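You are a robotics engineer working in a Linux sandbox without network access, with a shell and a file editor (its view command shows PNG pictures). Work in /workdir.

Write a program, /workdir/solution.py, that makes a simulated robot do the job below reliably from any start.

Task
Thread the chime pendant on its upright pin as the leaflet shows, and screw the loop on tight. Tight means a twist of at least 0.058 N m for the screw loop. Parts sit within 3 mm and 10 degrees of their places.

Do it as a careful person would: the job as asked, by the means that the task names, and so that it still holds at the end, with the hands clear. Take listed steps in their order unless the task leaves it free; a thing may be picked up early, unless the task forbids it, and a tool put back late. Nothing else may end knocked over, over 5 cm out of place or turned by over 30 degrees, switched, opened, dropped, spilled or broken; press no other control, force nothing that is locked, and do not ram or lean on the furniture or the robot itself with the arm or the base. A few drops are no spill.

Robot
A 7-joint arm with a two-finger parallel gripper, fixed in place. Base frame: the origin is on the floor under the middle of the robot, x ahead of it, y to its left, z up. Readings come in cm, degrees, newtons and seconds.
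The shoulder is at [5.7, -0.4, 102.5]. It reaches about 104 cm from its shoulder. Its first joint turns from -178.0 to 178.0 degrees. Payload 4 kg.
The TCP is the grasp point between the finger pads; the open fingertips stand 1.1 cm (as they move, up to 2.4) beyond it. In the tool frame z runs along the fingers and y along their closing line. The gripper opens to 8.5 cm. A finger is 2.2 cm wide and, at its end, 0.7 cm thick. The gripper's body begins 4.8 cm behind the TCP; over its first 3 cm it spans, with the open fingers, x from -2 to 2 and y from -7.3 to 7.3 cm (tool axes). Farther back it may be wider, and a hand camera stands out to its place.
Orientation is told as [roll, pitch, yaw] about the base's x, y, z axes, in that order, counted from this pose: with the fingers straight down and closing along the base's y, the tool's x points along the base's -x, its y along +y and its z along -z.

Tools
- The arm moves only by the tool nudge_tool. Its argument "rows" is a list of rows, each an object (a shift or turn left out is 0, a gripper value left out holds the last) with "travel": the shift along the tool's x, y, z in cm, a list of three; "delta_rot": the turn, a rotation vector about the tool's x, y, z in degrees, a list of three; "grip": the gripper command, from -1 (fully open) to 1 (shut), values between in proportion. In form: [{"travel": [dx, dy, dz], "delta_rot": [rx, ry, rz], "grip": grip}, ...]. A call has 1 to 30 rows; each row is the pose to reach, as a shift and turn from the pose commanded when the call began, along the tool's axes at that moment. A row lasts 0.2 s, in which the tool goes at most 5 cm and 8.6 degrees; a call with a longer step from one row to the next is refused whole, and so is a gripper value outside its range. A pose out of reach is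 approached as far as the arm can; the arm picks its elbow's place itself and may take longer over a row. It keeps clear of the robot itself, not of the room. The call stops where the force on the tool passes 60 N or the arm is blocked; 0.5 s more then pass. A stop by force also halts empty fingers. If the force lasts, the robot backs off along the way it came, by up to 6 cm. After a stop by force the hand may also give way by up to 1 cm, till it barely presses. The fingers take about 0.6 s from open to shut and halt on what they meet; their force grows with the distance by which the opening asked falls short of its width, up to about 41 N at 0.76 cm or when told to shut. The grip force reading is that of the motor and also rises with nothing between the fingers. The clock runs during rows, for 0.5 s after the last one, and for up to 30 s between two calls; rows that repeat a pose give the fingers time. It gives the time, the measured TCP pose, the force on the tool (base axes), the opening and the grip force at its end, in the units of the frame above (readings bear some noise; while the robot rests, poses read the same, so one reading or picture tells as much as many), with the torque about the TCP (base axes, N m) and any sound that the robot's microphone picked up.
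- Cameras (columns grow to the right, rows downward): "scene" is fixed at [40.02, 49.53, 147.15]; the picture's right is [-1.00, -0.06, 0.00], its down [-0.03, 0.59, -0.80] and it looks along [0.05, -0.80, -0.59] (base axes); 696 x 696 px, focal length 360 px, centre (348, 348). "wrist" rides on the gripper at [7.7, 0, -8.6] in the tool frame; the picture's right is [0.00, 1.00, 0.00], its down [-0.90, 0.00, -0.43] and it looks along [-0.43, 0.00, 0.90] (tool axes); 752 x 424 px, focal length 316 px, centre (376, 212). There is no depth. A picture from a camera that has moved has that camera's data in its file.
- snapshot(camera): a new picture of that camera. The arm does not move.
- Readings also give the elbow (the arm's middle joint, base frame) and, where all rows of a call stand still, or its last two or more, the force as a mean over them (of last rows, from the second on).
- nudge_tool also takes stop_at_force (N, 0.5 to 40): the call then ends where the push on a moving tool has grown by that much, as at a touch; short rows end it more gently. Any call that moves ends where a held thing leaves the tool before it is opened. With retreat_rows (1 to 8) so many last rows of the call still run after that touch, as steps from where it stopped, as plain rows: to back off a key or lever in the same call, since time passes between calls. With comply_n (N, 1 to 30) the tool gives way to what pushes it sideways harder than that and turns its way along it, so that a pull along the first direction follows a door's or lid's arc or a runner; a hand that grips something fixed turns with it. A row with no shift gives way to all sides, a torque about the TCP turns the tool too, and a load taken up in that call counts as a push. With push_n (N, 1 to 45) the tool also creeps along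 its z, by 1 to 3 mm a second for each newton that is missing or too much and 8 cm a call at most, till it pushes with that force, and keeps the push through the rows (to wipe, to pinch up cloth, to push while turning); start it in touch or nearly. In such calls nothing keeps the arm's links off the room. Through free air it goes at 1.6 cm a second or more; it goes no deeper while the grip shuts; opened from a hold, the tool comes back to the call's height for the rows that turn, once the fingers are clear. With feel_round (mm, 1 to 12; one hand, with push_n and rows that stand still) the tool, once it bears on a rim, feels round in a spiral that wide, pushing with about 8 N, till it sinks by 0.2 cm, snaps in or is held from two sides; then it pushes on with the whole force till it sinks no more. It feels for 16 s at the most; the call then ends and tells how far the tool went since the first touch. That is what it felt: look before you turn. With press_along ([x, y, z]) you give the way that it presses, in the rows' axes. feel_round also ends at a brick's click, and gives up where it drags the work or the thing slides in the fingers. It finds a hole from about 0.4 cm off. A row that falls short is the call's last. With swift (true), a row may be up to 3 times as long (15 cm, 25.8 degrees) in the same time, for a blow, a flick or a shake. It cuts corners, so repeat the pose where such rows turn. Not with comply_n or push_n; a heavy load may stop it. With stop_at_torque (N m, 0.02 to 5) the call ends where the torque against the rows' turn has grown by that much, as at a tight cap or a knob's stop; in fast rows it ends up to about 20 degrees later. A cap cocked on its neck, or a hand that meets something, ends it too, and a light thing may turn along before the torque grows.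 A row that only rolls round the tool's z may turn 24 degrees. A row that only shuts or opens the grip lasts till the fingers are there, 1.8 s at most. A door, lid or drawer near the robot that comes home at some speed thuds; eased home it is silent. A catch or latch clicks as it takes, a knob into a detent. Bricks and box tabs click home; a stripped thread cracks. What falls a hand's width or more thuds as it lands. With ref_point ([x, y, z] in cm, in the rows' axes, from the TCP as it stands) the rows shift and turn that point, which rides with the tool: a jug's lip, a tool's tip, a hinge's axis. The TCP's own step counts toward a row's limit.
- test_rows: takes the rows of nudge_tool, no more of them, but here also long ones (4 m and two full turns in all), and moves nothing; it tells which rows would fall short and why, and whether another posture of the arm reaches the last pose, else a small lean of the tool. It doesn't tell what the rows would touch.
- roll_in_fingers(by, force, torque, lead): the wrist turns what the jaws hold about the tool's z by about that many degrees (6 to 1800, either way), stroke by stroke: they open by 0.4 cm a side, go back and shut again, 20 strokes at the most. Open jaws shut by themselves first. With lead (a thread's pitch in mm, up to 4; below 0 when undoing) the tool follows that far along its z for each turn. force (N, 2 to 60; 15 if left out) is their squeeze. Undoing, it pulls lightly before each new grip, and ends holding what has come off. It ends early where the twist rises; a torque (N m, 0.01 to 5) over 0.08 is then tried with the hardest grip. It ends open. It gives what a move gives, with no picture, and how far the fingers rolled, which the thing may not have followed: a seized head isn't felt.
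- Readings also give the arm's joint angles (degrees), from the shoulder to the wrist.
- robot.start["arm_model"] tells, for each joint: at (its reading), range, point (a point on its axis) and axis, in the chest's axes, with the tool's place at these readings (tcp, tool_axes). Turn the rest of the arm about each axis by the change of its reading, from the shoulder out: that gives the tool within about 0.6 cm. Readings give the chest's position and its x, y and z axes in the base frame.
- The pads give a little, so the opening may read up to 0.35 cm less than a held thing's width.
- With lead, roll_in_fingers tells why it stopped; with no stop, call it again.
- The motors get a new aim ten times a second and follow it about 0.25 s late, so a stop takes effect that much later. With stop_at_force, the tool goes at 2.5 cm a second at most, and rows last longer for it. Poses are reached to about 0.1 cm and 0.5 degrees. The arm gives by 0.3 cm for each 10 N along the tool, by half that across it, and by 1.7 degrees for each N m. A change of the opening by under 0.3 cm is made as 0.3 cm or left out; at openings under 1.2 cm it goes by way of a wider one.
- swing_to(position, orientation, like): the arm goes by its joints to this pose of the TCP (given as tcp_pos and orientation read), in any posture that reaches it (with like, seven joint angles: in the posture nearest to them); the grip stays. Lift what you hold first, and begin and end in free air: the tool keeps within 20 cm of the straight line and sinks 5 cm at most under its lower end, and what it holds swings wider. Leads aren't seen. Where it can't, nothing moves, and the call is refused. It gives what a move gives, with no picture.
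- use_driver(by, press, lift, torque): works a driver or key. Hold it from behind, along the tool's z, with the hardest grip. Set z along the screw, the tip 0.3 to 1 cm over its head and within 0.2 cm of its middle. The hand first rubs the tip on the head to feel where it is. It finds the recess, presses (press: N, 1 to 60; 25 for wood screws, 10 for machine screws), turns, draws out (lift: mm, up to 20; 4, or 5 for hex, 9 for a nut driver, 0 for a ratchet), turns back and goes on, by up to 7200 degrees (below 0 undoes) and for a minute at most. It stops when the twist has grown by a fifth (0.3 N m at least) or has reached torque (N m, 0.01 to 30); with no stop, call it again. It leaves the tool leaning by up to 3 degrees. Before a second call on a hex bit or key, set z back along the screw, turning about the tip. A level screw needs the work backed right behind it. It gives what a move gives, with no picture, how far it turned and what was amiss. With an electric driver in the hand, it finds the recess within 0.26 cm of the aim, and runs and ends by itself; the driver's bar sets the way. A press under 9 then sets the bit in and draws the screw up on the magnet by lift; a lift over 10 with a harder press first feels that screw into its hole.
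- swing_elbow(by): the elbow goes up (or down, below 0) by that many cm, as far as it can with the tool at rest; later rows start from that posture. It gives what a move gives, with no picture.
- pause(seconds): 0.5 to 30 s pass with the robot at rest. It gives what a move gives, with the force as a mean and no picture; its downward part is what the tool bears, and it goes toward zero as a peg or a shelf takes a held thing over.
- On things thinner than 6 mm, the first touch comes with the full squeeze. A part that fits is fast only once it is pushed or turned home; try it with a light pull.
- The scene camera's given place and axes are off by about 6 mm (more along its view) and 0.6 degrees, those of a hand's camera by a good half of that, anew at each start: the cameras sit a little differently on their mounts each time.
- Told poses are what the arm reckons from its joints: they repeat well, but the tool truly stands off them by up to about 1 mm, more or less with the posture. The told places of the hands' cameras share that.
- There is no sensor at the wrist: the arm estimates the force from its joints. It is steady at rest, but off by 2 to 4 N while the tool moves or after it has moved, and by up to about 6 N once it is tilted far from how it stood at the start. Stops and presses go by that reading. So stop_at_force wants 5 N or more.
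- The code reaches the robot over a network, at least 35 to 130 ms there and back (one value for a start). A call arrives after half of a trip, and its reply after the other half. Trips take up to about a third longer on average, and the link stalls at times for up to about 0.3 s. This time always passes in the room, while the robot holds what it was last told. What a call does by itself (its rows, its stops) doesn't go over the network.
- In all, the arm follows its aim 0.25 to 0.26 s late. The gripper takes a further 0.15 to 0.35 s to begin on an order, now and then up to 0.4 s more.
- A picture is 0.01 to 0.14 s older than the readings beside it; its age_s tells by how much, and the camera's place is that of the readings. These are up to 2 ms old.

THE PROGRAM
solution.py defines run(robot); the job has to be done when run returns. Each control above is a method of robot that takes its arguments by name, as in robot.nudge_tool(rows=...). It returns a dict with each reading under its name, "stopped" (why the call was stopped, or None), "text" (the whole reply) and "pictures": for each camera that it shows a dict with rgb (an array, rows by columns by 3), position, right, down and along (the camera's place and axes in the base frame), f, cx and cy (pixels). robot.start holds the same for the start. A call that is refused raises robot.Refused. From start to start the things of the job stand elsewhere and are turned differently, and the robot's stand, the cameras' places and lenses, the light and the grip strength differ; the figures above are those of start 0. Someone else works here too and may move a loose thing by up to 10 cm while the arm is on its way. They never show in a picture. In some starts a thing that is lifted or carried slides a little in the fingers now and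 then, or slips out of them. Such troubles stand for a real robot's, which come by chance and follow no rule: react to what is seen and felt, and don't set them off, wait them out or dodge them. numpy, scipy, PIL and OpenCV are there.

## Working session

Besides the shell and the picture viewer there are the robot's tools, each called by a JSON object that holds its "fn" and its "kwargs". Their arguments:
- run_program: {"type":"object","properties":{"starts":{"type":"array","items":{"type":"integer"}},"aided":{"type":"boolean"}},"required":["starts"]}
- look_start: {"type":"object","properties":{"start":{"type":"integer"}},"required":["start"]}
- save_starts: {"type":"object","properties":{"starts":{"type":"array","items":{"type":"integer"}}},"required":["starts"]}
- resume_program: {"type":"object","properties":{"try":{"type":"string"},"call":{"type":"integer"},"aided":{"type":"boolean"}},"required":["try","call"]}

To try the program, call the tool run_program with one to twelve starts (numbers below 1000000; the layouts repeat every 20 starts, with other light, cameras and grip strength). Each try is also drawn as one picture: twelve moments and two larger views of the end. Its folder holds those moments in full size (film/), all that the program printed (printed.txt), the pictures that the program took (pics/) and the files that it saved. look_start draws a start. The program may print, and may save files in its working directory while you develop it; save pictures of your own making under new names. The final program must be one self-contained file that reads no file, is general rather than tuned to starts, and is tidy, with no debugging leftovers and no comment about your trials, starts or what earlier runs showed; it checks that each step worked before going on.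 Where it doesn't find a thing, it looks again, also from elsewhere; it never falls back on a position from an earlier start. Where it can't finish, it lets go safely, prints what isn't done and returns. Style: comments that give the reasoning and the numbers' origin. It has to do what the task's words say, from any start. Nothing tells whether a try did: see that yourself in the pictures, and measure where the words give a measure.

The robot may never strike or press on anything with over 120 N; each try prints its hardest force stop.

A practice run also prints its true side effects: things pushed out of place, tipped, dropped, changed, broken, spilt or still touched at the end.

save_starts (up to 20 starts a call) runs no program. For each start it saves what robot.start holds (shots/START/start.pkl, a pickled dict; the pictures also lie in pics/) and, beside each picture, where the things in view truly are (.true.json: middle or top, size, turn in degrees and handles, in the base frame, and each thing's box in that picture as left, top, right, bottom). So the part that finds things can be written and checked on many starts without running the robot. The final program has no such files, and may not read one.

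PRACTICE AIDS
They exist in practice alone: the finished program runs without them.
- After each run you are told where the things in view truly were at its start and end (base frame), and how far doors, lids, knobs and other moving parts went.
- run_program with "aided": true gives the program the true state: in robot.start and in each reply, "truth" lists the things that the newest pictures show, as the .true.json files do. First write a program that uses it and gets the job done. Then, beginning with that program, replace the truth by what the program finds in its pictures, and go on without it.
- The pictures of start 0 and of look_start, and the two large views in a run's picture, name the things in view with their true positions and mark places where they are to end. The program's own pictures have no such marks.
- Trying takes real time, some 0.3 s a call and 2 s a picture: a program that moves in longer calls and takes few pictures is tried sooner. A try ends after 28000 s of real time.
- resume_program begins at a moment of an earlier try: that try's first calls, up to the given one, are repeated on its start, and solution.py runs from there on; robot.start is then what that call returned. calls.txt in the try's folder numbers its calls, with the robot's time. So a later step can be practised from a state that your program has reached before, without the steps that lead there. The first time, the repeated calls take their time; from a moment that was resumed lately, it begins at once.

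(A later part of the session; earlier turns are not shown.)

```bash
cd /workdir && ls && wc -l p1_vision.py p2_arm.py p3_job.py && cat mk.sh lg.sh && cat p1_vision.py
```

```text
a.txt
an1.py
an2.py
an3.py
b.txt
cal.py
data.py
dbg.py
drop.py
ed.py
fit.py
kin.py
lg.sh
lib0.py
lib1.py
mk.sh
mounts.pkl
mounts2.pkl
old_gather.py
p1_vision.py
p2_arm.py
p2_v2.py
p3_job.py
p3_v2.py
params.pkl
pics
rec.py
runs
samples.pkl
shots
sol.py
solution.py
start0
t1.py
t2.py
t3.py
t4.py
t5.py
t6.py
t7.py
tr.py
tune.py
tune2.py
v1.py
v2.py
v3.py
v4.py
view
vw.py
  521 p1_vision.py
  166 p2_arm.py
  456 p3_job.py
 1143 total
#!/bin/sh
cd /workdir
cat p1_vision.py p2_arm.py p3_job.py > sol.py
if [ "$1" = clean ]; then cat sol.py > solution.py; else cat sol.py dbg.py > solution.py; fi
if [ "$1" = drop ]; then sed "s/__DROPS__/$2/; s/__SEED__/${3:-0}/; s/__MAXROW__/${4:-30}/" drop.py >> solution.py; fi
python -c "import solution" && wc -l solution.py
#!/bin/sh
for d in "$@"; do echo == $d; tail -n +2 runs/$d/log.txt | grep -v '^$' | sed 's/move<_m<//; s/the force on the tool.*//; s/stopped in row/row/; s/h<//' | grep -v '^plan 0.3 [0-9]* 0 0.0 hover[^A-Z]* pitch 0 [^A-Z]* True$' | cut -c1-240; done
"""Thread the chime pendant on its upright pin and screw the loop on tight.

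The hand camera does all the finding. It is first calibrated from a few views of
the bead board. Each part is then found by fitting its outline to the pictures,
gripped from above, aimed at the pin's tip as both appear in one picture, slid
down the pin, and checked in its place. A part that slides in the fingers is set
down and gripped anew; one that falls is looked for, and stood up if it lies.

Lengths are in cm and angles in degrees, in the base frame unless said otherwise.
"""
import itertools
from dataclasses import dataclass, replace

import cv2
import numpy as np
from scipy.optimize import least_squares, minimize
from scipy.sparse import coo_matrix
from scipy.sparse.csgraph import connected_components
from scipy.spatial.transform import Rotation

X, Y, Z = np.eye(3)


class Failure(Exception):
    """The job can't go on; the text says why."""


class Mishap(Exception):
    """A try at a step went wrong, but the step can be begun anew."""


def length(v):
    return np.linalg.norm(v, axis=-1)


def unit(v):
    return v / length(v)[..., None]


def apart(a, b):
    """Distance between points as seen from above."""
    return length(np.asarray(a)[..., :2] - np.asarray(b)[..., :2])


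def at_height(point, z):
    return np.array([point[0], point[1], z])


def turn(axis, angle):
    return Rotation.from_rotvec(np.multiply(axis, angle), degrees=True).as_matrix()


def angle_between(a, b):
    return np.degrees(np.arccos(np.clip(a @ b, -1, 1)))


def lattice(*spans):
    """All sums of steps along some directions; a span is (direction, reach, step)."""
    lines = [np.arange(-round(reach / step), round(reach / step) + 1)[:, None] * step * np.asarray(way)
             for way, reach, step in spans]
    return np.array([sum(steps) for steps in itertools.product(*lines)])


# ------------------------------------------------------------------ the kit

def circle(radius, height, n=36):
    t = np.arange(n) * 2 * np.pi / n
    return np.c_[radius * np.cos(t), radius * np.sin(t), np.full(n, height)]


def barrel(*profile):
    """Points of a turned body that is alike at both ends, from (radius, height) pairs."""
    return np.vstack([circle(r, side * h) for r, h in profile for side in (1, -1)])


@dataclass(frozen=True, eq=False)
class Kind:
    """A kind of part. Its own frame has the origin in its middle and z along its hole.

    The outlines were measured in calibrated close-up pictures of the parts.
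    """
    name: str
    width: float
    height: float
    hue: float            # degrees on the colour wheel; None for silver
    tint: tuple           # weights of R, G and B under which it stands out from the felt
    bodies: tuple         # sets of points whose hulls make its silhouette; none for open work
    rings: tuple          # circular edges seen from above: (style, radius, height, weight)
    toe: float = 0.1      # how far above its foot the fingertips take it
    mouth: float = 0.0    # how far above its foot the hole begins
    under: tuple = None   # its rings as seen from below, where those differ

    @property
    def wide(self):
        return self.width > 3

    @property
    def symmetric(self):
        """Whether it may go on the pin either end first."""
        return self.under is None and self is not LOOP


def bead(name, radius, half, hue, tint):
    body = barrel((radius - 0.12, half), (radius - 0.035, half / 2), (radius - 0.015, 0))
    return Kind(name, 2 * radius, 2 * half, hue, tint, (body,), (('hole', 0.195, half - 0.11, 0.25),))


GOLD, SILVER = (0.5, 0.5, -1), (0, 0, 1)
CARNELIAN = bead('carnelian bead', 0.65, 0.45, 18, (1, -0.5, -0.5))
LAPIS = bead('lapis bead', 0.65, 0.45, 229, (-0.5, -0.5, 1))
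TURQUOISE = bead('turquoise bead', 0.75, 0.5, 184, (-1, 0.5, 0.5))
SPACER = Kind('fluted spacer', 1.4, 0.5, 43, (0.5, 0.5, -0.8),
              (np.vstack([circle(0.62, 0.25), circle(0.53, -0.19)]),), (('hole', 0.23, 0.11, 0.25),), toe=0.0)
BALL = Kind('chime ball', 1.6, 1.4, 41, GOLD, (barrel((0.41, 0.7), (0.56, 0.53), (0.7, 0.28), (0.76, 0)),),
            (('hole', 0.195, 0.57, 0.25),), toe=0.35)
BAND = Kind('gilt band', 4.5, 0.9, 38, GOLD, (barrel((2.27, 0.44)),), (('hole', 1.84, 0.03, 0.75),))
# Cup and cap are the same pierced dome, hollow side up and down: rim, middle ring and hub.
# The fingers take it by its rim, which is 0.5 tall.
HOLLOW = (('wire', 1.99, 0.70, 1.0), ('wire', 1.26, -0.42, 0.5),
          ('disc', 0.455, -0.37, 0.2), ('hole', 0.27, -0.37, 0.1))
DOMED = (('wire', 2.0, -0.24, 1.0), ('wire', 1.26, 0.43, 0.5),
         ('disc', 0.455, 0.71, 0.2), ('hole', 0.22, 0.71, 0.1))
CUP = Kind('pierced dome (cup)', 4.1, 1.5, None, SILVER, (), HOLLOW, toe=0.9, under=DOMED)
CAP = Kind('pierced dome (cap)', 4.1, 1.5, None, SILVER, (), DOMED, toe=0.1, mouth=1.15, under=HOLLOW)
# The loop's barrel mirrors the felt, so only its shoulder and its eye show.
EYE = np.vstack([circle(0.6, side)[:, [0, 2, 1]] + [0, 0, 0.55] for side in (0.05, -0.05)])
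LOOP = Kind('screw loop', 1.3, 2.3, None, SILVER, (circle(0.6, -0.42), EYE), (), toe=0.2)
# The bright thread at the pin's end, with the origin at its point.
PIN_TIP = Kind('pin', 0.3, 0.0, None, SILVER,
               (np.vstack([circle(0.06, -0.06), circle(0.14, -0.26), circle(0.14, -0.7)]),), ())

# Heights above the board's felt.
TABLE_TOP, POST_TOP, BLOCK_TOP, PIN_TOP = -1.2, 0.7, 1.7, 11.1
BOARD_SIZE = (17, 46)
FELT_COLOUR = np.array([0.91, 1.02, 0.98])    # R, G and B in white light

# The leaflet's steps: the part, the height of its foot on the pin, and how far above that it is
# let go. The fingers don't fit into the cup or the band, hence the larger gaps of ball and cap.
LEAFLET = [(CARNELIAN, 2.0, 0.1), (SPACER, 2.9, 0.1), (CUP, 3.4, 0.15), (BALL, 3.8, 0.9),
           (BAND, 4.5, 0.2), (CAP, 5.1, 0.3), (SPACER, 6.6, 0.15), (TURQUOISE, 7.1, 0.15),
           (LAPIS, 8.1, 0.15), (SPACER, 9.0, 0.15), (CARNELIAN, 9.5, 0.15), (LOOP, 10.4, 0.0)]


@dataclass(eq=False)
class Part:
    kind: Kind
    centre: np.ndarray
    rot: np.ndarray
    score: float = 0.0

    @property
    def tilt(self):
        return angle_between(self.rot[:, 2], Z)

    @property
    def spin(self):
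        return np.degrees(np.arctan2(self.rot[1, 0], self.rot[0, 0]))

    @property
    def upright(self):
        """A small part rests on an end or on its side, so a slight tilt is only an error of the fit."""
        return self.tilt < (6 if self.kind.wide else 25)

    @property
    def bottom(self):
        return self.centre[2] - (self.kind.height * abs(self.rot[2, 2]) + self.kind.width * length(self.rot[:2, 2])) / 2

    def point(self, height):
        """The point of its axis so far above its foot."""
        return self.centre + self.rot[:, 2] * (height - self.kind.height / 2)

    def rims(self):
        """Points on the ends of the cylinder that holds it."""
        return self.centre + barrel((self.kind.width / 2, self.kind.height / 2)) @ self.rot.T

    def moved(self, origin, rot):
        """The part as it is placed by a frame in which it is given."""
        return replace(self, centre=origin + rot @ self.centre, rot=rot @ self.rot)

    def relative(self, origin, rot):
        return self.moved(-origin @ rot, rot.T)


# ------------------------------------------------------------------ pictures

FINGER_ROW = 250    # picture rows from here on may show the fingers


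class View:
    """A hand camera picture and where it was taken.

    mount corrects the told place: a shift and a turn in the camera's own axes. drift is the
    constant by which the camera's told place and the told TCP disagree; balance the colour gains.
    """

    def __init__(self, picture, mount=np.zeros(6), drift=np.zeros(3), balance=np.ones(3)):
        axes = Rotation.from_matrix(np.array([picture[k] for k in ('right', 'down', 'along')]).T).as_matrix()
        self.eye = np.array(picture['position']) - drift + axes @ mount[:3]
        self.rot = axes @ turn(mount[3:], 1)
        self.f = picture['f']
        self.middle = np.array([picture['cx'], picture['cy']]) - 0.5    # pixel centres
        self.rgb, self.fields = np.float32(picture['rgb'] * balance), {}

    def pixel(self, points):
        q = (points - self.eye) @ self.rot
        return q[..., :2] / np.maximum(q[..., 2:], 0.1) * self.f + self.middle

    def ray(self, pixels):
        return unit(np.c_[(pixels - self.middle) / self.f, np.ones(len(pixels))] @ self.rot.T)

    def shows(self, points, margin=2):
        """Whether points lie in the part of the picture that the fingers never cover."""
        uv = self.pixel(points)
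        return ((uv > margin) & (uv < np.array([self.rgb.shape[1], FINGER_ROW]) - margin)).all(-1)

    def plan(self, image, points):
        """An image of this view laid onto a grid of points; NaN where they aren't shown."""
        uv = self.pixel(points).astype(np.float32)
        return np.where(self.shows(points), cv2.remap(image, uv, None, cv2.INTER_LINEAR), np.nan)

    def edges(self, tint, pixels):
        """The gradient of a tint at some pixels, scaled so that any clear edge gives about 1."""
        if tint not in self.fields:
            grey = cv2.GaussianBlur(self.rgb @ np.float32(tint), (0, 0), 0.6)
            slope = np.dstack([cv2.Scharr(grey, -1, 1, 0), cv2.Scharr(grey, -1, 0, 1)])
            power = (slope ** 2).sum(2)
            grain = 9 * np.median(power)    # three times the usual slope is still noise
            self.fields[tint] = slope / np.sqrt(cv2.GaussianBlur(power, (0, 0), 2.5) + grain)[..., None]
        return cv2.remap(self.fields[tint], pixels.astype(np.float32), None, cv2.INTER_LINEAR)


def calibrate(pictures):
    """The camera's mounting error: the one under which all rays to each feature meet."""
    sift = cv2.SIFT_create(1200, contrastThreshold=0.012, enable_precise_upscale=True)
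    found = [sift.detectAndCompute(cv2.cvtColor(p['rgb'], cv2.COLOR_RGB2GRAY), None) for p in pictures]
    pixels = [np.array([k.pt for k in keys]) for keys, _ in found]
    first = np.cumsum([0] + [len(p) for p in pixels])
    views = [View(p) for p in pictures]
    links = []
    for i, j in itertools.combinations(range(len(views)), 2):
        pairs = np.array([(a.queryIdx, a.trainIdx)
                          for a, b in cv2.BFMatcher().knnMatch(found[i][1], found[j][1], k=2)
                          if a.distance < 0.75 * b.distance], int).reshape(-1, 2)
        a, b = pixels[i][pairs[:, 0]], pixels[j][pairs[:, 1]]
        across = np.cross(views[i].ray(a), views[j].ray(b))
        near = np.abs(across @ (views[i].eye - views[j].eye)) < 2 * length(across)
        links.append((pairs + first[[i, j]])[near & (length(a - b) > 4)])    # the fingers stand still
    links = np.vstack(links)
    graph = coo_matrix((np.ones(len(links)), links.T), shape=(first[-1], first[-1]))
    track = connected_components(graph, directed=False)[1]
    camera, pixels = np.repeat(np.arange(len(views)), np.diff(first)), np.vstack(pixels)

    def misses(mount, use):
        """By how many pixels each ray misses the point that is nearest to all of its track."""
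        views = [View(p, mount) for p in pictures]
        rays = np.vstack([v.ray(pixels[use & (camera == i)]) for i, v in enumerate(views)])
        eyes = np.array([v.eye for v in views])[camera[use]]
        index = np.unique(track[use], return_inverse=True)[1]
        square = np.eye(3) - rays[:, :, None] * rays[:, None]
        a, b = np.zeros((index.max() + 1, 3, 3)), np.zeros((index.max() + 1, 3, 1))
        np.add.at(a, index, square)
        np.add.at(b, index, square @ eyes[:, :, None])
        points = np.linalg.solve(a + 1e-9 * np.eye(3), b)[index, :, 0]
        return (unit(points - eyes) - rays) * views[0].f

    mount, long = np.zeros(6), np.bincount(track)[track] >= 3
    for limit in (25, 4, 1.5, 1):    # pixels; false matches drop out as the fit closes in
        use = long & ~np.isin(track, track[long][length(misses(mount, long)) > limit])
        if use.sum() < 150:
            raise Failure('the hand camera could not be calibrated')
        # The error is told to be some 0.4 cm and 0.4 degrees, which serves as a weak prior.
        mount = least_squares(lambda m: np.r_[misses(m, use).ravel(), m / 0.4], mount,
                              loss='soft_l1', f_scale=limit / 4).x
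    return mount


# ------------------------------------------------------------------ fitting outlines

CLEAR = 0.7    # a part's own outline scores 1 to 2; on bare felt or clutter, outlines stay under 0.4


def outward(curve):
    """Outward normals of a closed curve of pixels."""
    ahead = np.roll(curve, -1, 0) - np.roll(curve, 1, 0)
    normals = np.c_[ahead[:, 1], -ahead[:, 0]] / (length(ahead)[:, None] + 1e-9)
    return normals * np.sign(((curve - curve.mean(0)) * normals).sum())


def outline(part, view):
    """Pixels on the part's edges, and the weighted directions in which its tint falls off there."""
    kind, rot, rings = part.kind, part.rot, part.kind.rings
    sight = view.eye - part.centre
    facing = unit(sight) @ rot[:, 2]
    if facing < 0 and rings:
        rot, rings = rot * [1, -1, -1], kind.under or rings
    pixels, normals = [], []
    for body in kind.bodies:
        hull = cv2.convexHull(view.pixel(part.centre + body @ rot.T).astype(np.float32))[:, 0]
        hull = np.vstack([hull, hull[:1]]).astype(float)
        run = np.r_[0, np.cumsum(length(np.diff(hull, axis=0)))]
        steps = np.arange(48) / 48 * run[-1]
        curve = np.c_[np.interp(steps, run, hull[:, 0]), np.interp(steps, run, hull[:, 1])]
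        pixels.append(curve)
        normals.append(outward(curve) / len(curve))
    for style, radius, height, weight in rings:
        curve = view.pixel(part.centre + circle(radius, height, 48 if radius > 1 else 16) @ rot.T)
        out = outward(curve)
        if style == 'wire':    # two edges; with the blur they lie 0.08 to either side
            half = 0.082 * view.f / length(sight)
            pixels += [curve + half * out, curve - half * out]
            normals += [out * weight / len(curve) / 2, -out * weight / len(curve) / 2]
        else:    # seen edge-on, a ring closes up
            pixels.append(curve)
            normals.append(out * (weight if style == 'disc' else -weight) * min(1, 2 * abs(facing)) / len(curve))
    return np.vstack(pixels), np.vstack(normals)


def agreement(part, views, shifts=np.zeros((1, 3))):
    """How well the pictures' edges follow the part's outline, for each small shift of it."""
    total = 0
    for view in views:
        pixels, normals = outline(part, view)
        moved = view.pixel(part.centre + shifts) - view.pixel(part.centre)
        total = total - (view.edges(part.kind.tint, pixels + moved[:, None]) * normals).sum((1, 2))
    return total / len(views)


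def best_shift(part, views, shifts):
    scores = agreement(part, views, shifts)
    return replace(part, centre=part.centre + shifts[scores.argmax()], score=scores.max())


def polish(part, views, ways, axes=()):
    """The best pose nearby, shifting along `ways` and turning about its own `axes` only."""
    ways, axes = np.reshape(ways, (-1, 3)), np.reshape(axes, (-1, 3))
    count = len(ways) + len(axes)

    def posed(x):    # one unit moves the outline by about a pixel
        return replace(part, centre=part.centre + 0.05 * x[:len(ways)] @ ways,
                       rot=part.rot @ turn(x[len(ways):] @ axes, 6 / part.kind.width))

    best = minimize(lambda x: -agreement(posed(x), views)[0], np.zeros(count), method='Nelder-Mead',
                    options=dict(initial_simplex=np.vstack([np.zeros(count), np.eye(count)]),
                                 xatol=0.05, fatol=1e-3))
    return replace(posed(best.x), score=-best.fun)


def fit(part, views, ways, reach, axes=()):
    """Search within `reach` along some directions, then polish."""
    step = 0.06 if len(ways) < 3 else 0.1
    return polish(best_shift(part, views, lattice(*[(way, reach, step) for way in ways])), views, ways, axes)


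# ------------------------------------------------------------------ finding things

def grid(centre, half, step):
    """A level square grid of points."""
    line = np.arange(-half, half + step / 2, step)
    return centre + line[:, None, None] * X + line[None, :, None] * Y


def blend(plans):
    """The mean of several views' plans; 0 where none shows the place."""
    return np.nansum(plans, 0) / np.maximum(np.isfinite(plans).sum(0), 1)


@dataclass
class Board:
    centre: np.ndarray    # on the felt
    yaw: float            # of its short axis, which points away from the robot
    balance: np.ndarray   # colour gains that give the felt its daylight colour

    @property
    def z(self):
        return self.centre[2]

    def local(self, points):
        return (points - self.centre) @ turn(Z, self.yaw)

    def margin(self, points):
        """How far points lie inside the board's edge."""
        return (np.array(BOARD_SIZE) / 2 - np.abs(self.local(points)[..., :2])).min(-1)


def find_board(view):
    """The green felt of the bead board, or None if it isn't wholly in view.

    Its outline is cast onto a level plane; the known size then gives the distance.
    """
    smooth = cv2.blur(view.rgb, (5, 5)) + 1
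    green = smooth[..., 1] / np.sqrt(smooth[..., 0] * smooth[..., 2])    # hardly minds warm or cold light
    for level in (1.03, 1.05, 1.015, 1.07, 1.0, 1.09):    # grey gives about 0.99, the felt 0.08 more
        mask = cv2.morphologyEx(np.uint8(green > level), cv2.MORPH_OPEN, np.ones((5, 5)))
        for contour in cv2.findContours(mask, cv2.RETR_EXTERNAL, cv2.CHAIN_APPROX_SIMPLE)[0]:
            pixels = contour[:, 0]
            if cv2.contourArea(contour) < 8000 or pixels.min() < 2 or (pixels + 2 >= mask.shape[::-1]).any():
                continue
            rays = view.ray(pixels)
            flat = np.float32(rays[:, :2] / -rays[:, 2:])
            middle, size, yaw = cv2.minAreaRect(flat)
            depth = BOARD_SIZE[1] / max(size)
            if abs(min(size) * depth - BOARD_SIZE[0]) < 1.2 and cv2.contourArea(flat) > 0.85 * np.prod(size):
                inside = cv2.drawContours(np.zeros_like(mask), [contour], 0, 1, cv2.FILLED)
                colour = np.median(smooth[inside > 0], axis=0)
                return Board(view.eye + depth * np.array([*middle, -1]),
                             (yaw + (90 if size[0] > size[1] else 0) + 90) % 180 - 90,
                             FELT_COLOUR * colour.mean() / colour)
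    return None


def showing(views, point, radius):
    return [v for v in views if v.shows(point, radius * v.f / length(v.eye - point))]


def find_pin(views, board):
    """The pin's tip, found over the darkest patch of the board, which is its black block."""
    points = grid(board.centre + BLOCK_TOP * Z, 26, 0.2)
    light = blend([v.plan(v.rgb.mean(2) / v.rgb[:FINGER_ROW].mean(), points) for v in views])
    light = np.where(board.margin(points) > 2, cv2.blur(np.where(light > 0, light, 1), (19, 19)), np.inf)
    guess = at_height(points.reshape(-1, 3)[light.argmin()], board.z + PIN_TOP)
    views = sorted(showing(views, guess, 0), key=lambda v: length(v.eye - guess))[:5]
    if len(views) < 2:
        return None
    shifts = lattice((X, 0.7, 0.1), (Y, 0.7, 0.1), (Z, 1.5, 0.1))
    tip = polish(best_shift(Part(PIN_TIP, guess, np.eye(3)), views, shifts), views, (X, Y, Z))
    return tip if tip.score > 0.5 else None    # it is only three pixels wide from here


def colour_spots(kind, views, board):
    """The places on and around the board that stand out most by a kind's colour."""
    step = 0.2
    points = grid(board.centre + (POST_TOP + kind.height) / 2 * Z, 34, step)
    plans = []
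    for view in views:
        hue, saturation, value = cv2.split(cv2.cvtColor(view.rgb, cv2.COLOR_RGB2HSV))
        light = value / (cv2.medianBlur(np.uint8(np.minimum(value, 255)), 61) + np.float32(5))    # against the surroundings
        if kind.hue is None:
            colour = np.clip(light - 1.1, 0, 0.5) * (saturation < 0.25)
        else:
            off = (hue - kind.hue + 180) % 360 - 180
            colour = np.exp(-(off / 13) ** 2) * np.clip(saturation - 0.2, 0, 0.3) * np.minimum(light, 1.5)
        plans.append(view.plan(np.float32(colour), points))
    colour, cells = blend(plans), kind.width / step
    amount = cv2.GaussianBlur(colour, (0, 0), 0.45 * cells) - cv2.GaussianBlur(colour, (0, 0), 0.9 * cells)
    peaks = (amount == cv2.dilate(amount, np.ones((int(cells) | 1,) * 2))) & (amount > 0.003)
    # The leaflet stands close behind the board, so little room is searched on that side.
    peaks &= (board.margin(points) > -10) & (board.local(points)[..., 0] < BOARD_SIZE[0] / 2 + 1)
    spots = points[peaks][np.argsort(-amount[peaks])]
    return [*spots[board.margin(spots) > 0][:12], *spots[board.margin(spots) <= 0][:4]]


def stances(kind, fallen):
    """The ways in which a part may stand, or also lie once it has fallen."""
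    tilts = [0]
    if fallen:
        tilts += [15, 30, 50, 150, 165, 180] if kind.under else [15, 30] if kind is BAND else [45, 90]
    spins = range(0, 180, 30) if kind is LOOP else [0]
    return [turn(Z, way) @ turn(Y, tilt) @ turn(Z, spin) for tilt in tilts
            for way in (range(0, 360, 30) if tilt % 180 else [0]) for spin in spins]


def has_colour(part, views):
    """Whether the pictures show the kind's colour just inside the part's outline."""
    samples = []
    for view in views:
        pixels, normals = outline(part, view)
        inside = np.float32([pixels - 2 * unit(normals)])
        samples.append(cv2.remap(view.rgb, inside, None, cv2.INTER_LINEAR))
    hue, saturation, _ = cv2.cvtColor(np.median(np.hstack(samples), 1, keepdims=True), cv2.COLOR_RGB2HSV)[0, 0]
    if part.kind.hue is None:
        return saturation < 0.2
    return saturation > 0.2 and abs((hue - part.kind.hue + 180) % 360 - 180) < 12    # gold to carnelian is 24


def examine(kind, views, spot, fallen):
    """The best fit of a kind of part near a spot, or None if there is no such part."""
    views = sorted(showing(views, spot, kind.width / 2), key=lambda v: length(v.eye - spot))[:6]
    if len(views) < 2:
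        return None
    shifts = lattice((X, 0.6, 0.12), (Y, 0.6, 0.12), (Z, 1.8 if fallen else 0.75, 0.15))
    tries = sorted((best_shift(Part(kind, spot, rot), views, shifts) for rot in stances(kind, fallen)),
                   key=lambda p: -p.score)[:3]
    axes = ([X, Y] if fallen else []) + ([Z] if kind is LOOP else [])
    part = max((polish(p, views, (X, Y, Z), axes) for p in tries), key=lambda p: p.score)
    if part.tilt > 90 and kind.symmetric:
        part.rot = part.rot * [1, -1, -1]
    return part if part.score > CLEAR and has_colour(part, views) else None


def find_parts(kinds, views, board, known, fallen=False):
    """A part for each of the kinds, as far as they are found, apart from the known things."""
    def free(kind, spot, others):    # a small outline may fit on a wide part, but not the other way round
        return all(apart(spot, p.centre) > 0.4 * (kind.width + p.kind.width)
                   for p in others if p.kind.wide or not kind.wide)

    fits = [examine(kind, views, spot, fallen) for kind in dict.fromkeys(kinds)
            for spot in colour_spots(kind, views, board) if free(kind, spot, known)]
    wanted, found = list(kinds), []
    for part in sorted(filter(None, fits), key=lambda p: -p.score):    # a thing's own outline fits it best
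        if part.kind in wanted and free(part.kind, part.centre, known + found):
            wanted.remove(part.kind)
            found.append(part)
    return found


def slide(part, before, after):
    """How far a held part has moved between two views, across the line of sight.

    The camera rides with the hand, so the part's edges should stay at the same pixels.
    """
    hull = cv2.convexHull(np.int32(np.round(outline(part, before)[0])))
    mask = cv2.dilate(cv2.fillConvexPoly(np.zeros(before.rgb.shape[:2], np.uint8), hull, 1), np.ones((3, 3)))
    pixels = np.argwhere(mask)[:, ::-1]
    pattern = before.edges(part.kind.tint, pixels[None])[0]
    strong = np.argsort(-length(pattern))[:len(pixels) // 3]
    sight, distance = unit(part.centre - before.eye), length(part.centre - before.eye)
    points = before.eye + before.ray(pixels[strong]) * distance
    across = unit(np.cross(sight, before.rot[:, 0]))    # the jaws allow no shift along their own line
    steps = lattice(([1, 0], 1.0, 0.02), ([0, 1], 0.4, 0.2))
    moved = before.pixel(points + (steps @ [across, sight])[:, None])
    return steps[(after.edges(part.kind.tint, moved) * pattern[strong]).sum((1, 2)).argmax(), 0]
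```

```bash
cd /workdir && cat p2_arm.py
```

```text
# ------------------------------------------------------------------ the arm

DOWN = np.diag([-1.0, 1.0, -1.0])      # the tool's axes when roll, pitch and yaw read zero
CAMERA = np.array([7.69, 0, -8.605])   # the hand camera in the tool frame
PALM = 4.8                             # the gripper's body begins so far behind the TCP
WRIST, ARM_LENGTH = 30.95, 72.6        # from the arm model: TCP to wrist, and wrist to shoulder at most
PLAY = 1.2                             # by so much the fingers open wider than the part they take
TOUCH = 6                              # N; just above the error of the force reading


def attitude(yaw, pitch=0, roll=0):
    """The tool's axes. A pitch below 0 swings the fingers away from the camera's side."""
    return turn(Z, yaw) @ turn(Y, pitch) @ turn(X, roll) @ DOWN


def leaning(rot):
    """Whether the fingers point other than straight down."""
    return angle_between(rot[:, 2], -Z) > 5


def swing(a, b):
    """The turn from axes a to axes b, as a rotation vector in a."""
    return Rotation.from_matrix(a.T @ b).as_rotvec(degrees=True)


def fingertip(opening):
    """How far the fingertips stand beyond the TCP: 1.1 when open, more as their links swing in."""
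    return 1.1 + np.sqrt(5.715 ** 2 - (opening / 2 - 0.55) ** 2) - 4.356


def hand_gap(points, position, rot, width):
    """How near some points come to the hand as it closes in, fingers first, on a part of that width."""
    tip, jaw = fingertip(width), (width + PLAY) / 2
    # Boxes in the tool frame that are open toward the arm: x from, x to, half of y, z to.
    back, front, side, end = np.array([(-1.1, 1.1, jaw + 0.7, tip),        # fingers
                                       (-2, 2, jaw + 2.7, tip - 3.5),      # their links
                                       (-2, 2, 7.3, -PALM),                # body
                                       (-6.5, 4.5, 4.6, -7.3),             # wrist
                                       (0, 10.7, 3, -7.3)]).T              # camera
    x, y, z = ((points - position) @ rot).T[:, :, None]
    return np.max([back - x, x - front, np.abs(y) - side, z - end], axis=0).min()


def grip_command(opening):
    return float(np.clip(1 - 2 * opening / 8.5, -1, 1))


class Arm:
    """Moves to poses in the base frame.

    Rows count from the pose last commanded, which isn't told. `aim` keeps track of it and is
    drawn toward each reading, so that small errors don't add up.
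    """

    def __init__(self, robot):
        self.robot = robot
        self.shoulder = np.array(robot.start['chest position']) + 6 * X
        self.note(robot.start)

    def note(self, reply, aim=None, aim_rot=None):
        self.reply, self.position, self.opening = reply, np.array(reply['tcp_pos']), reply['width']
        self.rot = attitude(*reply['orientation'][::-1])
        self.arrived = (aim is not None and not reply['stopped'] and length(self.position - aim) < 0.35
                        and length(swing(aim_rot, self.rot)) < 1.5)
        self.aim, self.aim_rot = self.position, self.rot
        if self.arrived:
            self.aim = aim + 0.4 * (self.position - aim)
            self.aim_rot = aim_rot @ turn(swing(aim_rot, self.rot), 0.4)

    def azimuth(self, point):
        return np.degrees(np.arctan2(*(point - self.shoulder)[1::-1]))

    def heading(self, position, rot):
        """The yaw counted from the line to the shoulder. The last joint allows 0 to 360, no more."""
        return (np.degrees(np.arctan2(-rot[0, 1], rot[1, 1])) - self.azimuth(position)) % 360

    def attitude(self, position, heading, pitch=0, roll=0):
        return attitude(self.azimuth(position) + heading, pitch, roll)

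    def row(self, position, spin):
        return {'travel': ((position - self.aim) @ self.aim_rot).tolist(), 'delta_rot': spin.tolist()}

    def reaches(self, position, rot):
        """Whether the arm gets to a pose, with the wrist turning the way that `travel` takes."""
        poses = [*self.halfway(position, rot), (position, rot)]
        return 'would fall short' not in self.robot.test_rows(
            rows=[self.row(p, swing(self.aim_rot, r)) for p, r in poses])['text']

    def halfway(self, position, rot):
        """A pose to pass if the shortest turn could run the last joint into its stop."""
        ends, middle = [self.heading(self.aim, self.aim_rot), self.heading(position, rot)], (self.aim + position) / 2
        return [(middle, self.attitude(middle, np.mean(ends)))] if np.ptp(ends) > 140 else []

    def within_reach(self, position, rot):
        """The position, drawn in toward the shoulder if the arm is too short for it."""
        wrist = position - WRIST * rot[:, 2] - self.shoulder
        excess = length(wrist[:2]) - np.sqrt(max(ARM_LENGTH ** 2 - wrist[2] ** 2, 0))
        return position - max(excess, 0) * unit(at_height(wrist, 0))

    def move(self, *positions, rot=None, opening=None, step=3.5, **options):
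        """One call along straight lines through some positions; tells whether it got there."""
        rot = self.aim_rot if rot is None else rot
        spin, path = swing(self.aim_rot, rot), [self.aim]
        for position in positions:
            count = np.clip(max(length(position - path[-1]) / step, length(spin) / 7), 1, 28 // len(positions))
            path += list(np.linspace(path[-1], position, int(np.ceil(count)) + 1)[1:])
        rows = []
        for position, share in zip(path[1:], np.linspace(0, 1, len(path))[1:]):
            position = self.within_reach(position, self.aim_rot @ turn(spin, share))
            rows.append(self.row(position, spin * share))
        if opening is not None:
            rows[0]['grip'] = grip_command(opening)
        self.note(self.robot.nudge_tool(rows=rows + rows[-1:] * 2, **options), position, rot)
        if 'left the tool' in (self.reply['stopped'] or ''):
            raise Mishap('it slipped out of the fingers')
        return self.arrived

    def travel(self, position, rot=None, opening=None, step=3.5):
        """A move through free air, which has to arrive."""
        rot = self.aim_rot if rot is None else rot
        for middle, middle_rot in self.halfway(position, rot):
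            self.move(middle, rot=middle_rot)
        if not any(self.move(position, rot=rot, opening=opening, step=step) for _ in range(4)):
            raise Mishap('the arm could not get to where it was needed')

    def settle(self, position):
        """Arrive to within 0.4 mm. The joints stick, so each correction comes with a little hop."""
        self.travel(position, step=1.5)
        for _ in range(4):
            if apart(self.position, position) < 0.04:
                break
            goal = at_height(self.aim + 0.7 * (position - self.position), position[2])
            self.move(goal + 0.3 * Z, goal)

    def feel(self, goal, step=0.4):
        """Gently along a line to a position; False if something is in the way.

        The force reading is noisy, so a touch counts only if it comes again at the same place.
        """
        way, rot, touched = unit(goal - self.aim + 1e-6), self.aim_rot, np.inf
        for _ in range(4):
            arrived = self.move(goal, rot=rot, step=step, stop_at_force=TOUCH)
            left = (goal - self.position) @ way
            if arrived or left < 0.1:
                return True
            if left > touched - 0.15:
                break
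            touched = left
            self.move(goal - (left + 0.3) * way, rot=rot)
        return False

    def rise(self, z):
        if self.position[2] < z:
            self.travel(at_height(self.aim, z))

    def grip(self, opening):
        self.note(self.robot.nudge_tool(rows=[{'grip': grip_command(opening)}]), self.aim, self.aim_rot)

    def twist(self):
        """The torque about the vertical, as a mean over some readings at rest."""
        return np.mean([self.robot.pause(seconds=0.5)['wrist_torque'][2] for _ in range(4)])

    def picture(self):
        return self.robot.snapshot(camera='wrist')['pictures']['wrist']
```

```bash
cd /workdir && sed -n 1,330p p3_job.py
```

```text
# ------------------------------------------------------------------ the job

SIGHT = turn(Y, -12) @ Z    # in the tool frame: the middle of the picture rows above the fingers
CRUISE = 15.2               # TCP height over the felt at which fingers and load clear the pin
LOW = 6.6                   # and at which they clear the loose parts, and the palm the pin
TIGHT = 0.058               # N m, as the task asks
FLIP = (-40, 80)            # pitches at which a dome is taken and let go so that it falls over

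# Stations of the camera: the place along the board that it looks at, then heading, pitch and roll.
# Turns reveal the camera's sideways error, tilts the one along the tool.
SURVEY = [(-16, 35, 0, 0), (-15, 55, -10, -20), (-10, 30, -20, 0), (0, 25, 0, 0), (6, 25, -20, 0),
          (16, 25, -12, 18), (17, 25, -5, 0), (15, 70, 0, 0), (0, 90, -10, -15), (-12, 135, 0, 0)]
CLOSE_UP = [(0, 30, 0, 0), (0, 65, -12, -18), (0, 30, -18, 18), (0, 120, 0, -15)]
AROUND_PIN = [(0, 45, 0, 0), (0, 90, 0, 0), (0, 135, 0, 0)]


def levelling_pitch(part):
    """The pitch that stands a part upright, given in the tool frame; None if the arm has no such pose."""
    axis = part.rot[:, 2]
    pitch = np.degrees(np.arctan2(axis[0], -axis[2]))
    return pitch if -40 < pitch < 110 and abs(axis[1]) < 0.1 else None


class Job:
    def __init__(self, robot):
        self.robot, self.arm = robot, Arm(robot)
        self.board = self.pin = None
        self.mount, self.drift = np.zeros(6), np.zeros(3)
        self.loose = []       # the parts still to be threaded, where they were last seen
        self.rests = None     # points on the posts and bars that they stood on at first
        self.done = 0         # steps of the leaflet that are finished
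        self.held = None      # the part in the fingers, in the tool frame
        self.gripped = None   # that part where it was gripped, and the view of it then
        self.set_pitch = 0    # the pitch at which that part is to be put down, should it come to that

    # ---- looking

    def view(self, picture=None):
        return View(picture or self.arm.picture(), self.mount, self.drift, self.board.balance)

    def tour(self, centre, distance, stations):
        """Takes the camera to each station in turn, or as near as the arm gets."""
        arm, board = self.arm, self.board
        arm.rise(board.z + CRUISE)
        for along, *angles in stations:
            target = centre + turn(Z, board.yaw) @ Y * along
            rot = arm.attitude(target, *angles)
            position = target - rot @ (CAMERA + distance * SIGHT)
            position[2] = max(position[2], board.z + CRUISE)
            for position, rot in [*arm.halfway(position, rot), (position, rot)]:
                arm.move(position, rot=rot, opening=8.5)
            yield arm.picture()

    def seek_board(self):
        """Looks down in front of the robot, then to either side, till the whole board shows."""
        arm = self.arm
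        high = arm.shoulder[2] + 18
        arm.rise(high)
        # In this posture the elbow is up, and the last joint is in its middle at a heading of 180.
        arm.note(self.robot.swing_to(position=[42, 0, high], orientation=[0, 0, 25],
                                     like=[0, 10, 0, 80, 0, 90, -155]))
        for azimuth, pitch in ((0, -5), (-20, -15), (0, -25), (15, -8), (35, -15), (-40, -8), (-65, -15), (60, -15)):
            arm.move(at_height(arm.shoulder + turn(Z, azimuth) @ X * 35, high), rot=attitude(azimuth + 18, pitch))
            self.board = find_board(View(arm.picture()))
            if self.board:
                return
        raise Failure('the bead board was not found')

    def prepare(self):
        """Calibrates the hand camera and finds the pin and the parts."""
        self.seek_board()
        arm, board, pictures, axes, offsets = self.arm, self.board, [], [], []
        for distance in (27, 24, 31):
            for picture in self.tour(board.centre, distance, SURVEY):
                pictures.append(picture)
                axes.append(np.c_[arm.rot, X, Y])
                offsets.append(picture['position'] - arm.position)
            # The camera's told place is the TCP, plus a vector in the tool, plus a level drift.
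            self.drift[:2] = np.linalg.lstsq(np.vstack(axes), np.hstack(offsets), rcond=None)[0][3:]
            self.mount = calibrate(pictures)
            views = [self.view(picture) for picture in pictures]
            self.pin = find_pin(views, board)
            if self.pin:
                board.centre[2] = self.pin.centre[2] - PIN_TOP
                self.loose = find_parts([kind for kind, _, _ in LEAFLET], views, board, [self.pin])
                if len(self.loose) == len(LEAFLET):
                    break
        if not self.pin:
            raise Failure('the pin was not found')
        # The parts stand on posts of one height, so together they tell the felt's height best.
        board.centre[2] = np.median([board.z] + [p.bottom - POST_TOP for p in self.loose])
        self.pin.centre[2] = board.z + PIN_TOP
        # A post is 0.9 wide; band and cap lie on bars of that width and 4.8 long, across the board.
        self.rests = np.vstack([at_height(p.centre, board.z) + circle(0.45, POST_TOP, 8) + shift
                                for p in self.loose
                                for shift in lattice((turn(Z, board.yaw) @ X, 2 * (p.kind in (BAND, CAP)), 0.5))])
        log('board', self.board, 'pin', self.pin.centre, round(self.pin.score, 2), 'mount', self.mount, self.drift, len(self.loose))

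    def search(self, kind, near):
        """Finds a missing part: close to where it was, else anywhere on and around the board."""
        def look(centre, distance, stations):
            views = [self.view(p) for p in self.tour(at_height(centre, self.board.z), distance, stations)]
            return find_parts([kind], views, self.board, self.loose + self.threaded(), fallen=True)

        found = [] if near is None else look(near, 24, CLOSE_UP)
        for distance in (27, 38):
            if not found or near is None or apart(found[0].centre, near) > 5:
                found = found or look(self.board.centre, distance, SURVEY)
                if found:
                    near = found[0].centre
                    found = look(near, 24, CLOSE_UP)
        if not found:
            raise Failure(f'a {kind.name} was not found')
        log('found', kind.name, found[0].centre, round(found[0].tilt), found[0].rot[:, 2], round(found[0].score, 2))
        return found[0]

    def on_pin(self, kind, foot):
        return Part(kind, at_height(self.pin.centre, self.board.z + foot + kind.height / 2), np.eye(3))

    def threaded(self):
        return [self.on_pin(kind, foot) for kind, foot, _ in LEAFLET[:self.done]]

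    def seated(self, kind, foot):
        """Whether a part of this kind is seen on the pin, with its foot at that height."""
        place = self.on_pin(kind, foot)
        for picture in itertools.chain([None], self.tour(place.centre, 20, AROUND_PIN)):
            view = self.view(picture)
            seen = fit(place, [view], (Z,), 1.0)
            log('seat', round(seen.centre[2] - place.centre[2], 2), round(seen.score, 2), has_colour(seen, [view]))
            if seen.score > CLEAR and length(seen.centre - place.centre) < 0.45 and has_colour(seen, [view]):
                return True
        return False

    # ---- picking up and putting down

    def obstacles(self):
        """Points on everything that stands on the board."""
        foot = at_height(self.pin.centre, self.board.z)
        block = lattice((X, 2, 0.5), (Y, 2, 0.5)) @ turn(Z, -self.board.yaw) + BLOCK_TOP * Z
        pin = np.vstack([circle(0.3, z, 4) for z in np.arange(PIN_TOP + 0.3, BLOCK_TOP, -1)])
        return np.vstack([foot + block, foot + pin, self.rests, *[p.rims()[::2] for p in self.loose + self.threaded()]])

    def rested(self, part):
        """The part set exactly on what it rests on, since those heights are known better than its own."""
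        kind = part.kind
        if part.upright:
            part = replace(part, rot=turn(Z, part.spin))
        elif kind.wide:
            return part
        margin = self.board.margin(part.centre)
        levels = [level for level, possible in ((TABLE_TOP, margin < 0.5), (0, margin > -0.5), (POST_TOP, part.upright),
                                                (BLOCK_TOP, apart(part.centre, self.pin.centre) < 3)) if possible]
        heights = self.board.z + np.array(levels) + (kind.height if part.upright else kind.width) / 2
        z = heights[np.abs(heights - part.centre[2]).argmin()]
        return replace(part, centre=at_height(part.centre, z)) if abs(z - part.centre[2]) < 0.55 else part

    def plan_grip(self, part):
        """A pose in which the hand takes the part and touches nothing else, and its pitch.

        Best is straight down, with the jaws square to the part's axis: so it can be threaded as it is.
        Next to the pin or the block, the hand may have to lean or use the edge of its pads.
        """
        arm, kind, axis = self.arm, part.kind, part.rot[:, 2]
        lying = not part.upright and not kind.wide
        contact = part.centre if lying else part.point(kind.toe + 0.3)
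        ground = self.board.z + (TABLE_TOP if part.bottom < self.board.z + TABLE_TOP / 2 else 0)
        lowest = max(contact[2] - (0.55 if lying else 0.3), ground + 0.12)    # for the fingertips
        felt = grid(at_height(contact, self.board.z - 0.2), 4, 0.4)
        points = np.vstack([self.obstacles(), felt[self.board.margin(felt) > -0.2]])
        away = apart(points, part.centre)
        points = points[(away < 15) & ((away > kind.width / 2) | (points[:, 2] > part.centre[2] + 1))]
        square = (np.degrees(np.arctan2(axis[1], axis[0])) - arm.azimuth(contact) + np.array([0, 180])) % 360
        headings = [h for h in (*np.arange(20, 341, 10), *square) if 12 < h < 348]
        plans = []
        for heading, pitch, offset in itertools.product(headings, (0, 12, -12, 25, -25, FLIP[0]), (0, 0.75, -0.75)):
            rot = arm.attitude(contact, heading, pitch)
            # How deep the contact lies in the pads when their lower corner is at its lowest.
            depth = (contact[2] - lowest - 1.1 * abs(rot[2, 0]) - offset * rot[2, 0]) / -rot[2, 2]
            if depth < -0.1:
                continue
            position = contact - rot @ [offset, 0, fingertip(kind.width) - depth]
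            if part.tilt > 100:
                fitting = pitch == FLIP[0]
            else:
                fitting = pitch == offset == 0 and self.threadable(part.relative(position, rot))
            gap = min(hand_gap(points, position, rot, kind.width), 0.3)
            cost = 200 * (not fitting) - 1000 * gap + abs(pitch) + 20 * abs(offset) + heading / 20
            plans.append((cost, gap, position, rot, pitch))
        for _, gap, position, rot, pitch in sorted(plans, key=lambda plan: plan[0])[:60]:
            if gap > -0.15 and arm.reaches(position, rot):
                log('plan', round(gap, 2), round(arm.heading(position, rot)), pitch, ((contact - position) @ rot)[0].round(2), end=' ')
                return position, rot, pitch
        raise Failure(f'the {kind.name} lies where the fingers can not take it')

    @staticmethod
    def threadable(held):
        """Whether a part, given in the tool frame, can be brought upright onto the pin."""
        pitch = levelling_pitch(held)
        return pitch is not None and (abs(pitch) < 1 or not held.kind.wide)

    def approach(self, position, rot, opening=None):
        """Over the pin's height to a pose."""
        arm, cruise = self.arm, self.board.z + CRUISE
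        if leaning(rot) or leaning(arm.rot):    # the wrist may hang lower than the fingers
            cruise += 4
        arm.rise(cruise)
        arm.travel(at_height(position, max(position[2], cruise)), rot, opening, step=2 if self.held else 3.5)
        if position[2] < cruise:
            arm.travel(position)

    def pick(self, part):
        """Grips a part, after a last look at it from just above."""
        arm, kind, part = self.arm, part.kind, self.rested(part)
        position, rot, pitch = self.plan_grip(part)
        self.approach(position - (5 if pitch else 3.5) * rot[:, 2], rot, kind.width + PLAY)
        seen = fit(part, [self.view()], (X, Y), 0.5, () if part.upright else (X, Y))
        log('hover', kind.name[-12:], (seen.centre - part.centre)[:2], round(seen.score, 2), end=' ')
        if seen.score < CLEAR or apart(seen.centre, part.centre) > 0.3:
            raise Mishap('it is not where it was')
        position = position + seen.centre - part.centre
        arm.travel(position - (kind.height + 0.3) * rot[:, 2])
        if not arm.feel(position):
            raise Mishap('something is in the way of the fingers')
        self.held = seen.relative(arm.position, rot)
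        self.held.centre[1] = 0    # the jaws push it to their middle
        self.set_pitch = FLIP[1] if pitch == FLIP[0] and part.tilt > 100 else pitch
        arm.grip(kind.width - 0.3)
        if arm.reply['grip_force'] < 12:    # N; usually that gives about 18
            arm.grip(0)
        if not self.holding():
            raise Mishap('the fingers closed on nothing')
        view, seen = self.view(), self.held.moved(arm.position, rot)
        if kind is not LOOP:    # which mirrors the fingers and so loses its outline
            seen = fit(seen, [view], (X, Y), 0.3)
        self.held, self.gripped = seen.relative(arm.position, rot), (seen, view)
        log('grip', self.held.centre, round(self.held.score, 2), arm.opening, round(arm.reply['grip_force']), end=' ')
        if pitch or abs(self.held.centre[0]) > 0.4 or not self.threadable(part.relative(position, rot)):
            raise Mishap('it has to be set down for a better grip')

    def holding(self):
        return self.held is not None and self.arm.opening > min(self.held.kind.width, self.held.kind.height) - 0.2

    def lift(self):
        """Eases the held part off whatever it is on, and raises it over the loose parts."""
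        self.arm.travel(self.arm.aim + 1.2 * Z, step=0.5)
        self.withdraw(LOW)

    def withdraw(self, height=CRUISE):
        """Up to a height over the felt; a leaning hand first backs out along its fingers."""
        arm = self.arm
        if leaning(arm.rot) and arm.position[2] < self.board.z + height:
            arm.travel(arm.aim - 4 * arm.aim_rot[:, 2])
        arm.rise(self.board.z + height)

    def carry(self, position, rot):
        self.approach(position, rot)
        if not self.holding():
            raise Mishap('it slipped out of the fingers')

    def release(self):
        if self.held:
            self.arm.grip(self.held.kind.width + 0.6)
        self.held = None
        self.withdraw()

    def working(self, point, pitch):
        """The hand's attitude for threading and putting down: the camera looks along the board.

        The more the fingers are raised, the more they point outward, to keep the wrist within its range.
        """
        return self.arm.attitude(point, 90 + pitch / 4.5, pitch)

    def put_down(self):
        """Sets the held part on the felt where it has the most room; returns where."""
        arm, board, points, plans = self.arm, self.board, self.obstacles(), []
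        width = self.held.kind.width
        spots = grid(board.centre, 24, 1.0).reshape(-1, 3)
        for spot in spots[(board.margin(spots) > 2) & (apart(spots, arm.shoulder) < 63)]:
            rot = self.working(spot, self.set_pitch)
            part = self.held.moved(0 * Z, rot)
            # The lowest of the part, the pads' corners, and the wrist's and the camera's with 1 cm to spare.
            corners = [(1.1, 0, fingertip(width)), (-1.1, 0, fingertip(width)), (-7.5, 0, -7.3), (11.7, 0, -7.3)]
            position = at_height(spot - part.centre, board.z - min(part.bottom - 0.05, (corners @ rot[2]).min() - 0.12))
            room = min(apart(points, spot).min(), board.margin(spot), apart(spot, self.pin.centre) - 6,
                       hand_gap(points, position, rot, width) + 3)
            plans.append((room, spot, position, rot))
        _, spot, position, rot = max(plans, key=lambda plan: plan[0])
        self.lift()
        self.carry(position + 1.5 * Z, rot)
        arm.feel(position, step=0.2)
        self.release()
        return spot

    def recover(self):
        """Empties the hand; returns where the part is likely to be."""
        if self.holding():
            try:
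                return self.put_down()
            except Mishap:
                pass
        near = self.arm.position
        self.release()
        return near

    # ---- threading

    def check_grip(self, view):
        moved = slide(*self.gripped, view)
        log(f'slide {moved:.2f}', end=' ')
        if abs(moved) > 0.11:    # the measure's own error stays under that
            raise Mishap('it moved in the fingers')

    def thread(self, depth):
        """Brings the held part's hole over the pin's tip and sinks it so far onto it.

        Returns the TCP at which the foot is level with the tip.
        """
        arm, held, kind = self.arm, self.held, self.held.kind
        part, view = self.gripped
        in_camera = part.relative(view.eye, view.rot)
        pitch = min(np.degrees(np.arctan2(held.rot[0, 2], -held.rot[2, 2])), 95)    # more brings the wrist too low
        rot = self.working(self.pin.centre, pitch)
        if leaning(rot):    # the arm's reckoning differs in this posture, so two views take the tip's height anew
            stations = [self.pin.centre - rot @ (3, side, 5) for side in (-2.5, 2.5)]
        else:    # right above the pin, just so high that the camera sees the tip past the part's near edge
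            hang, share = held.point(0)[2], kind.width / 2 / CAMERA[0]
            stations = [self.pin.centre + Z * (hang + (share * (hang - CAMERA[2]) + 0.4) / (1 - share))]
        self.lift()
```

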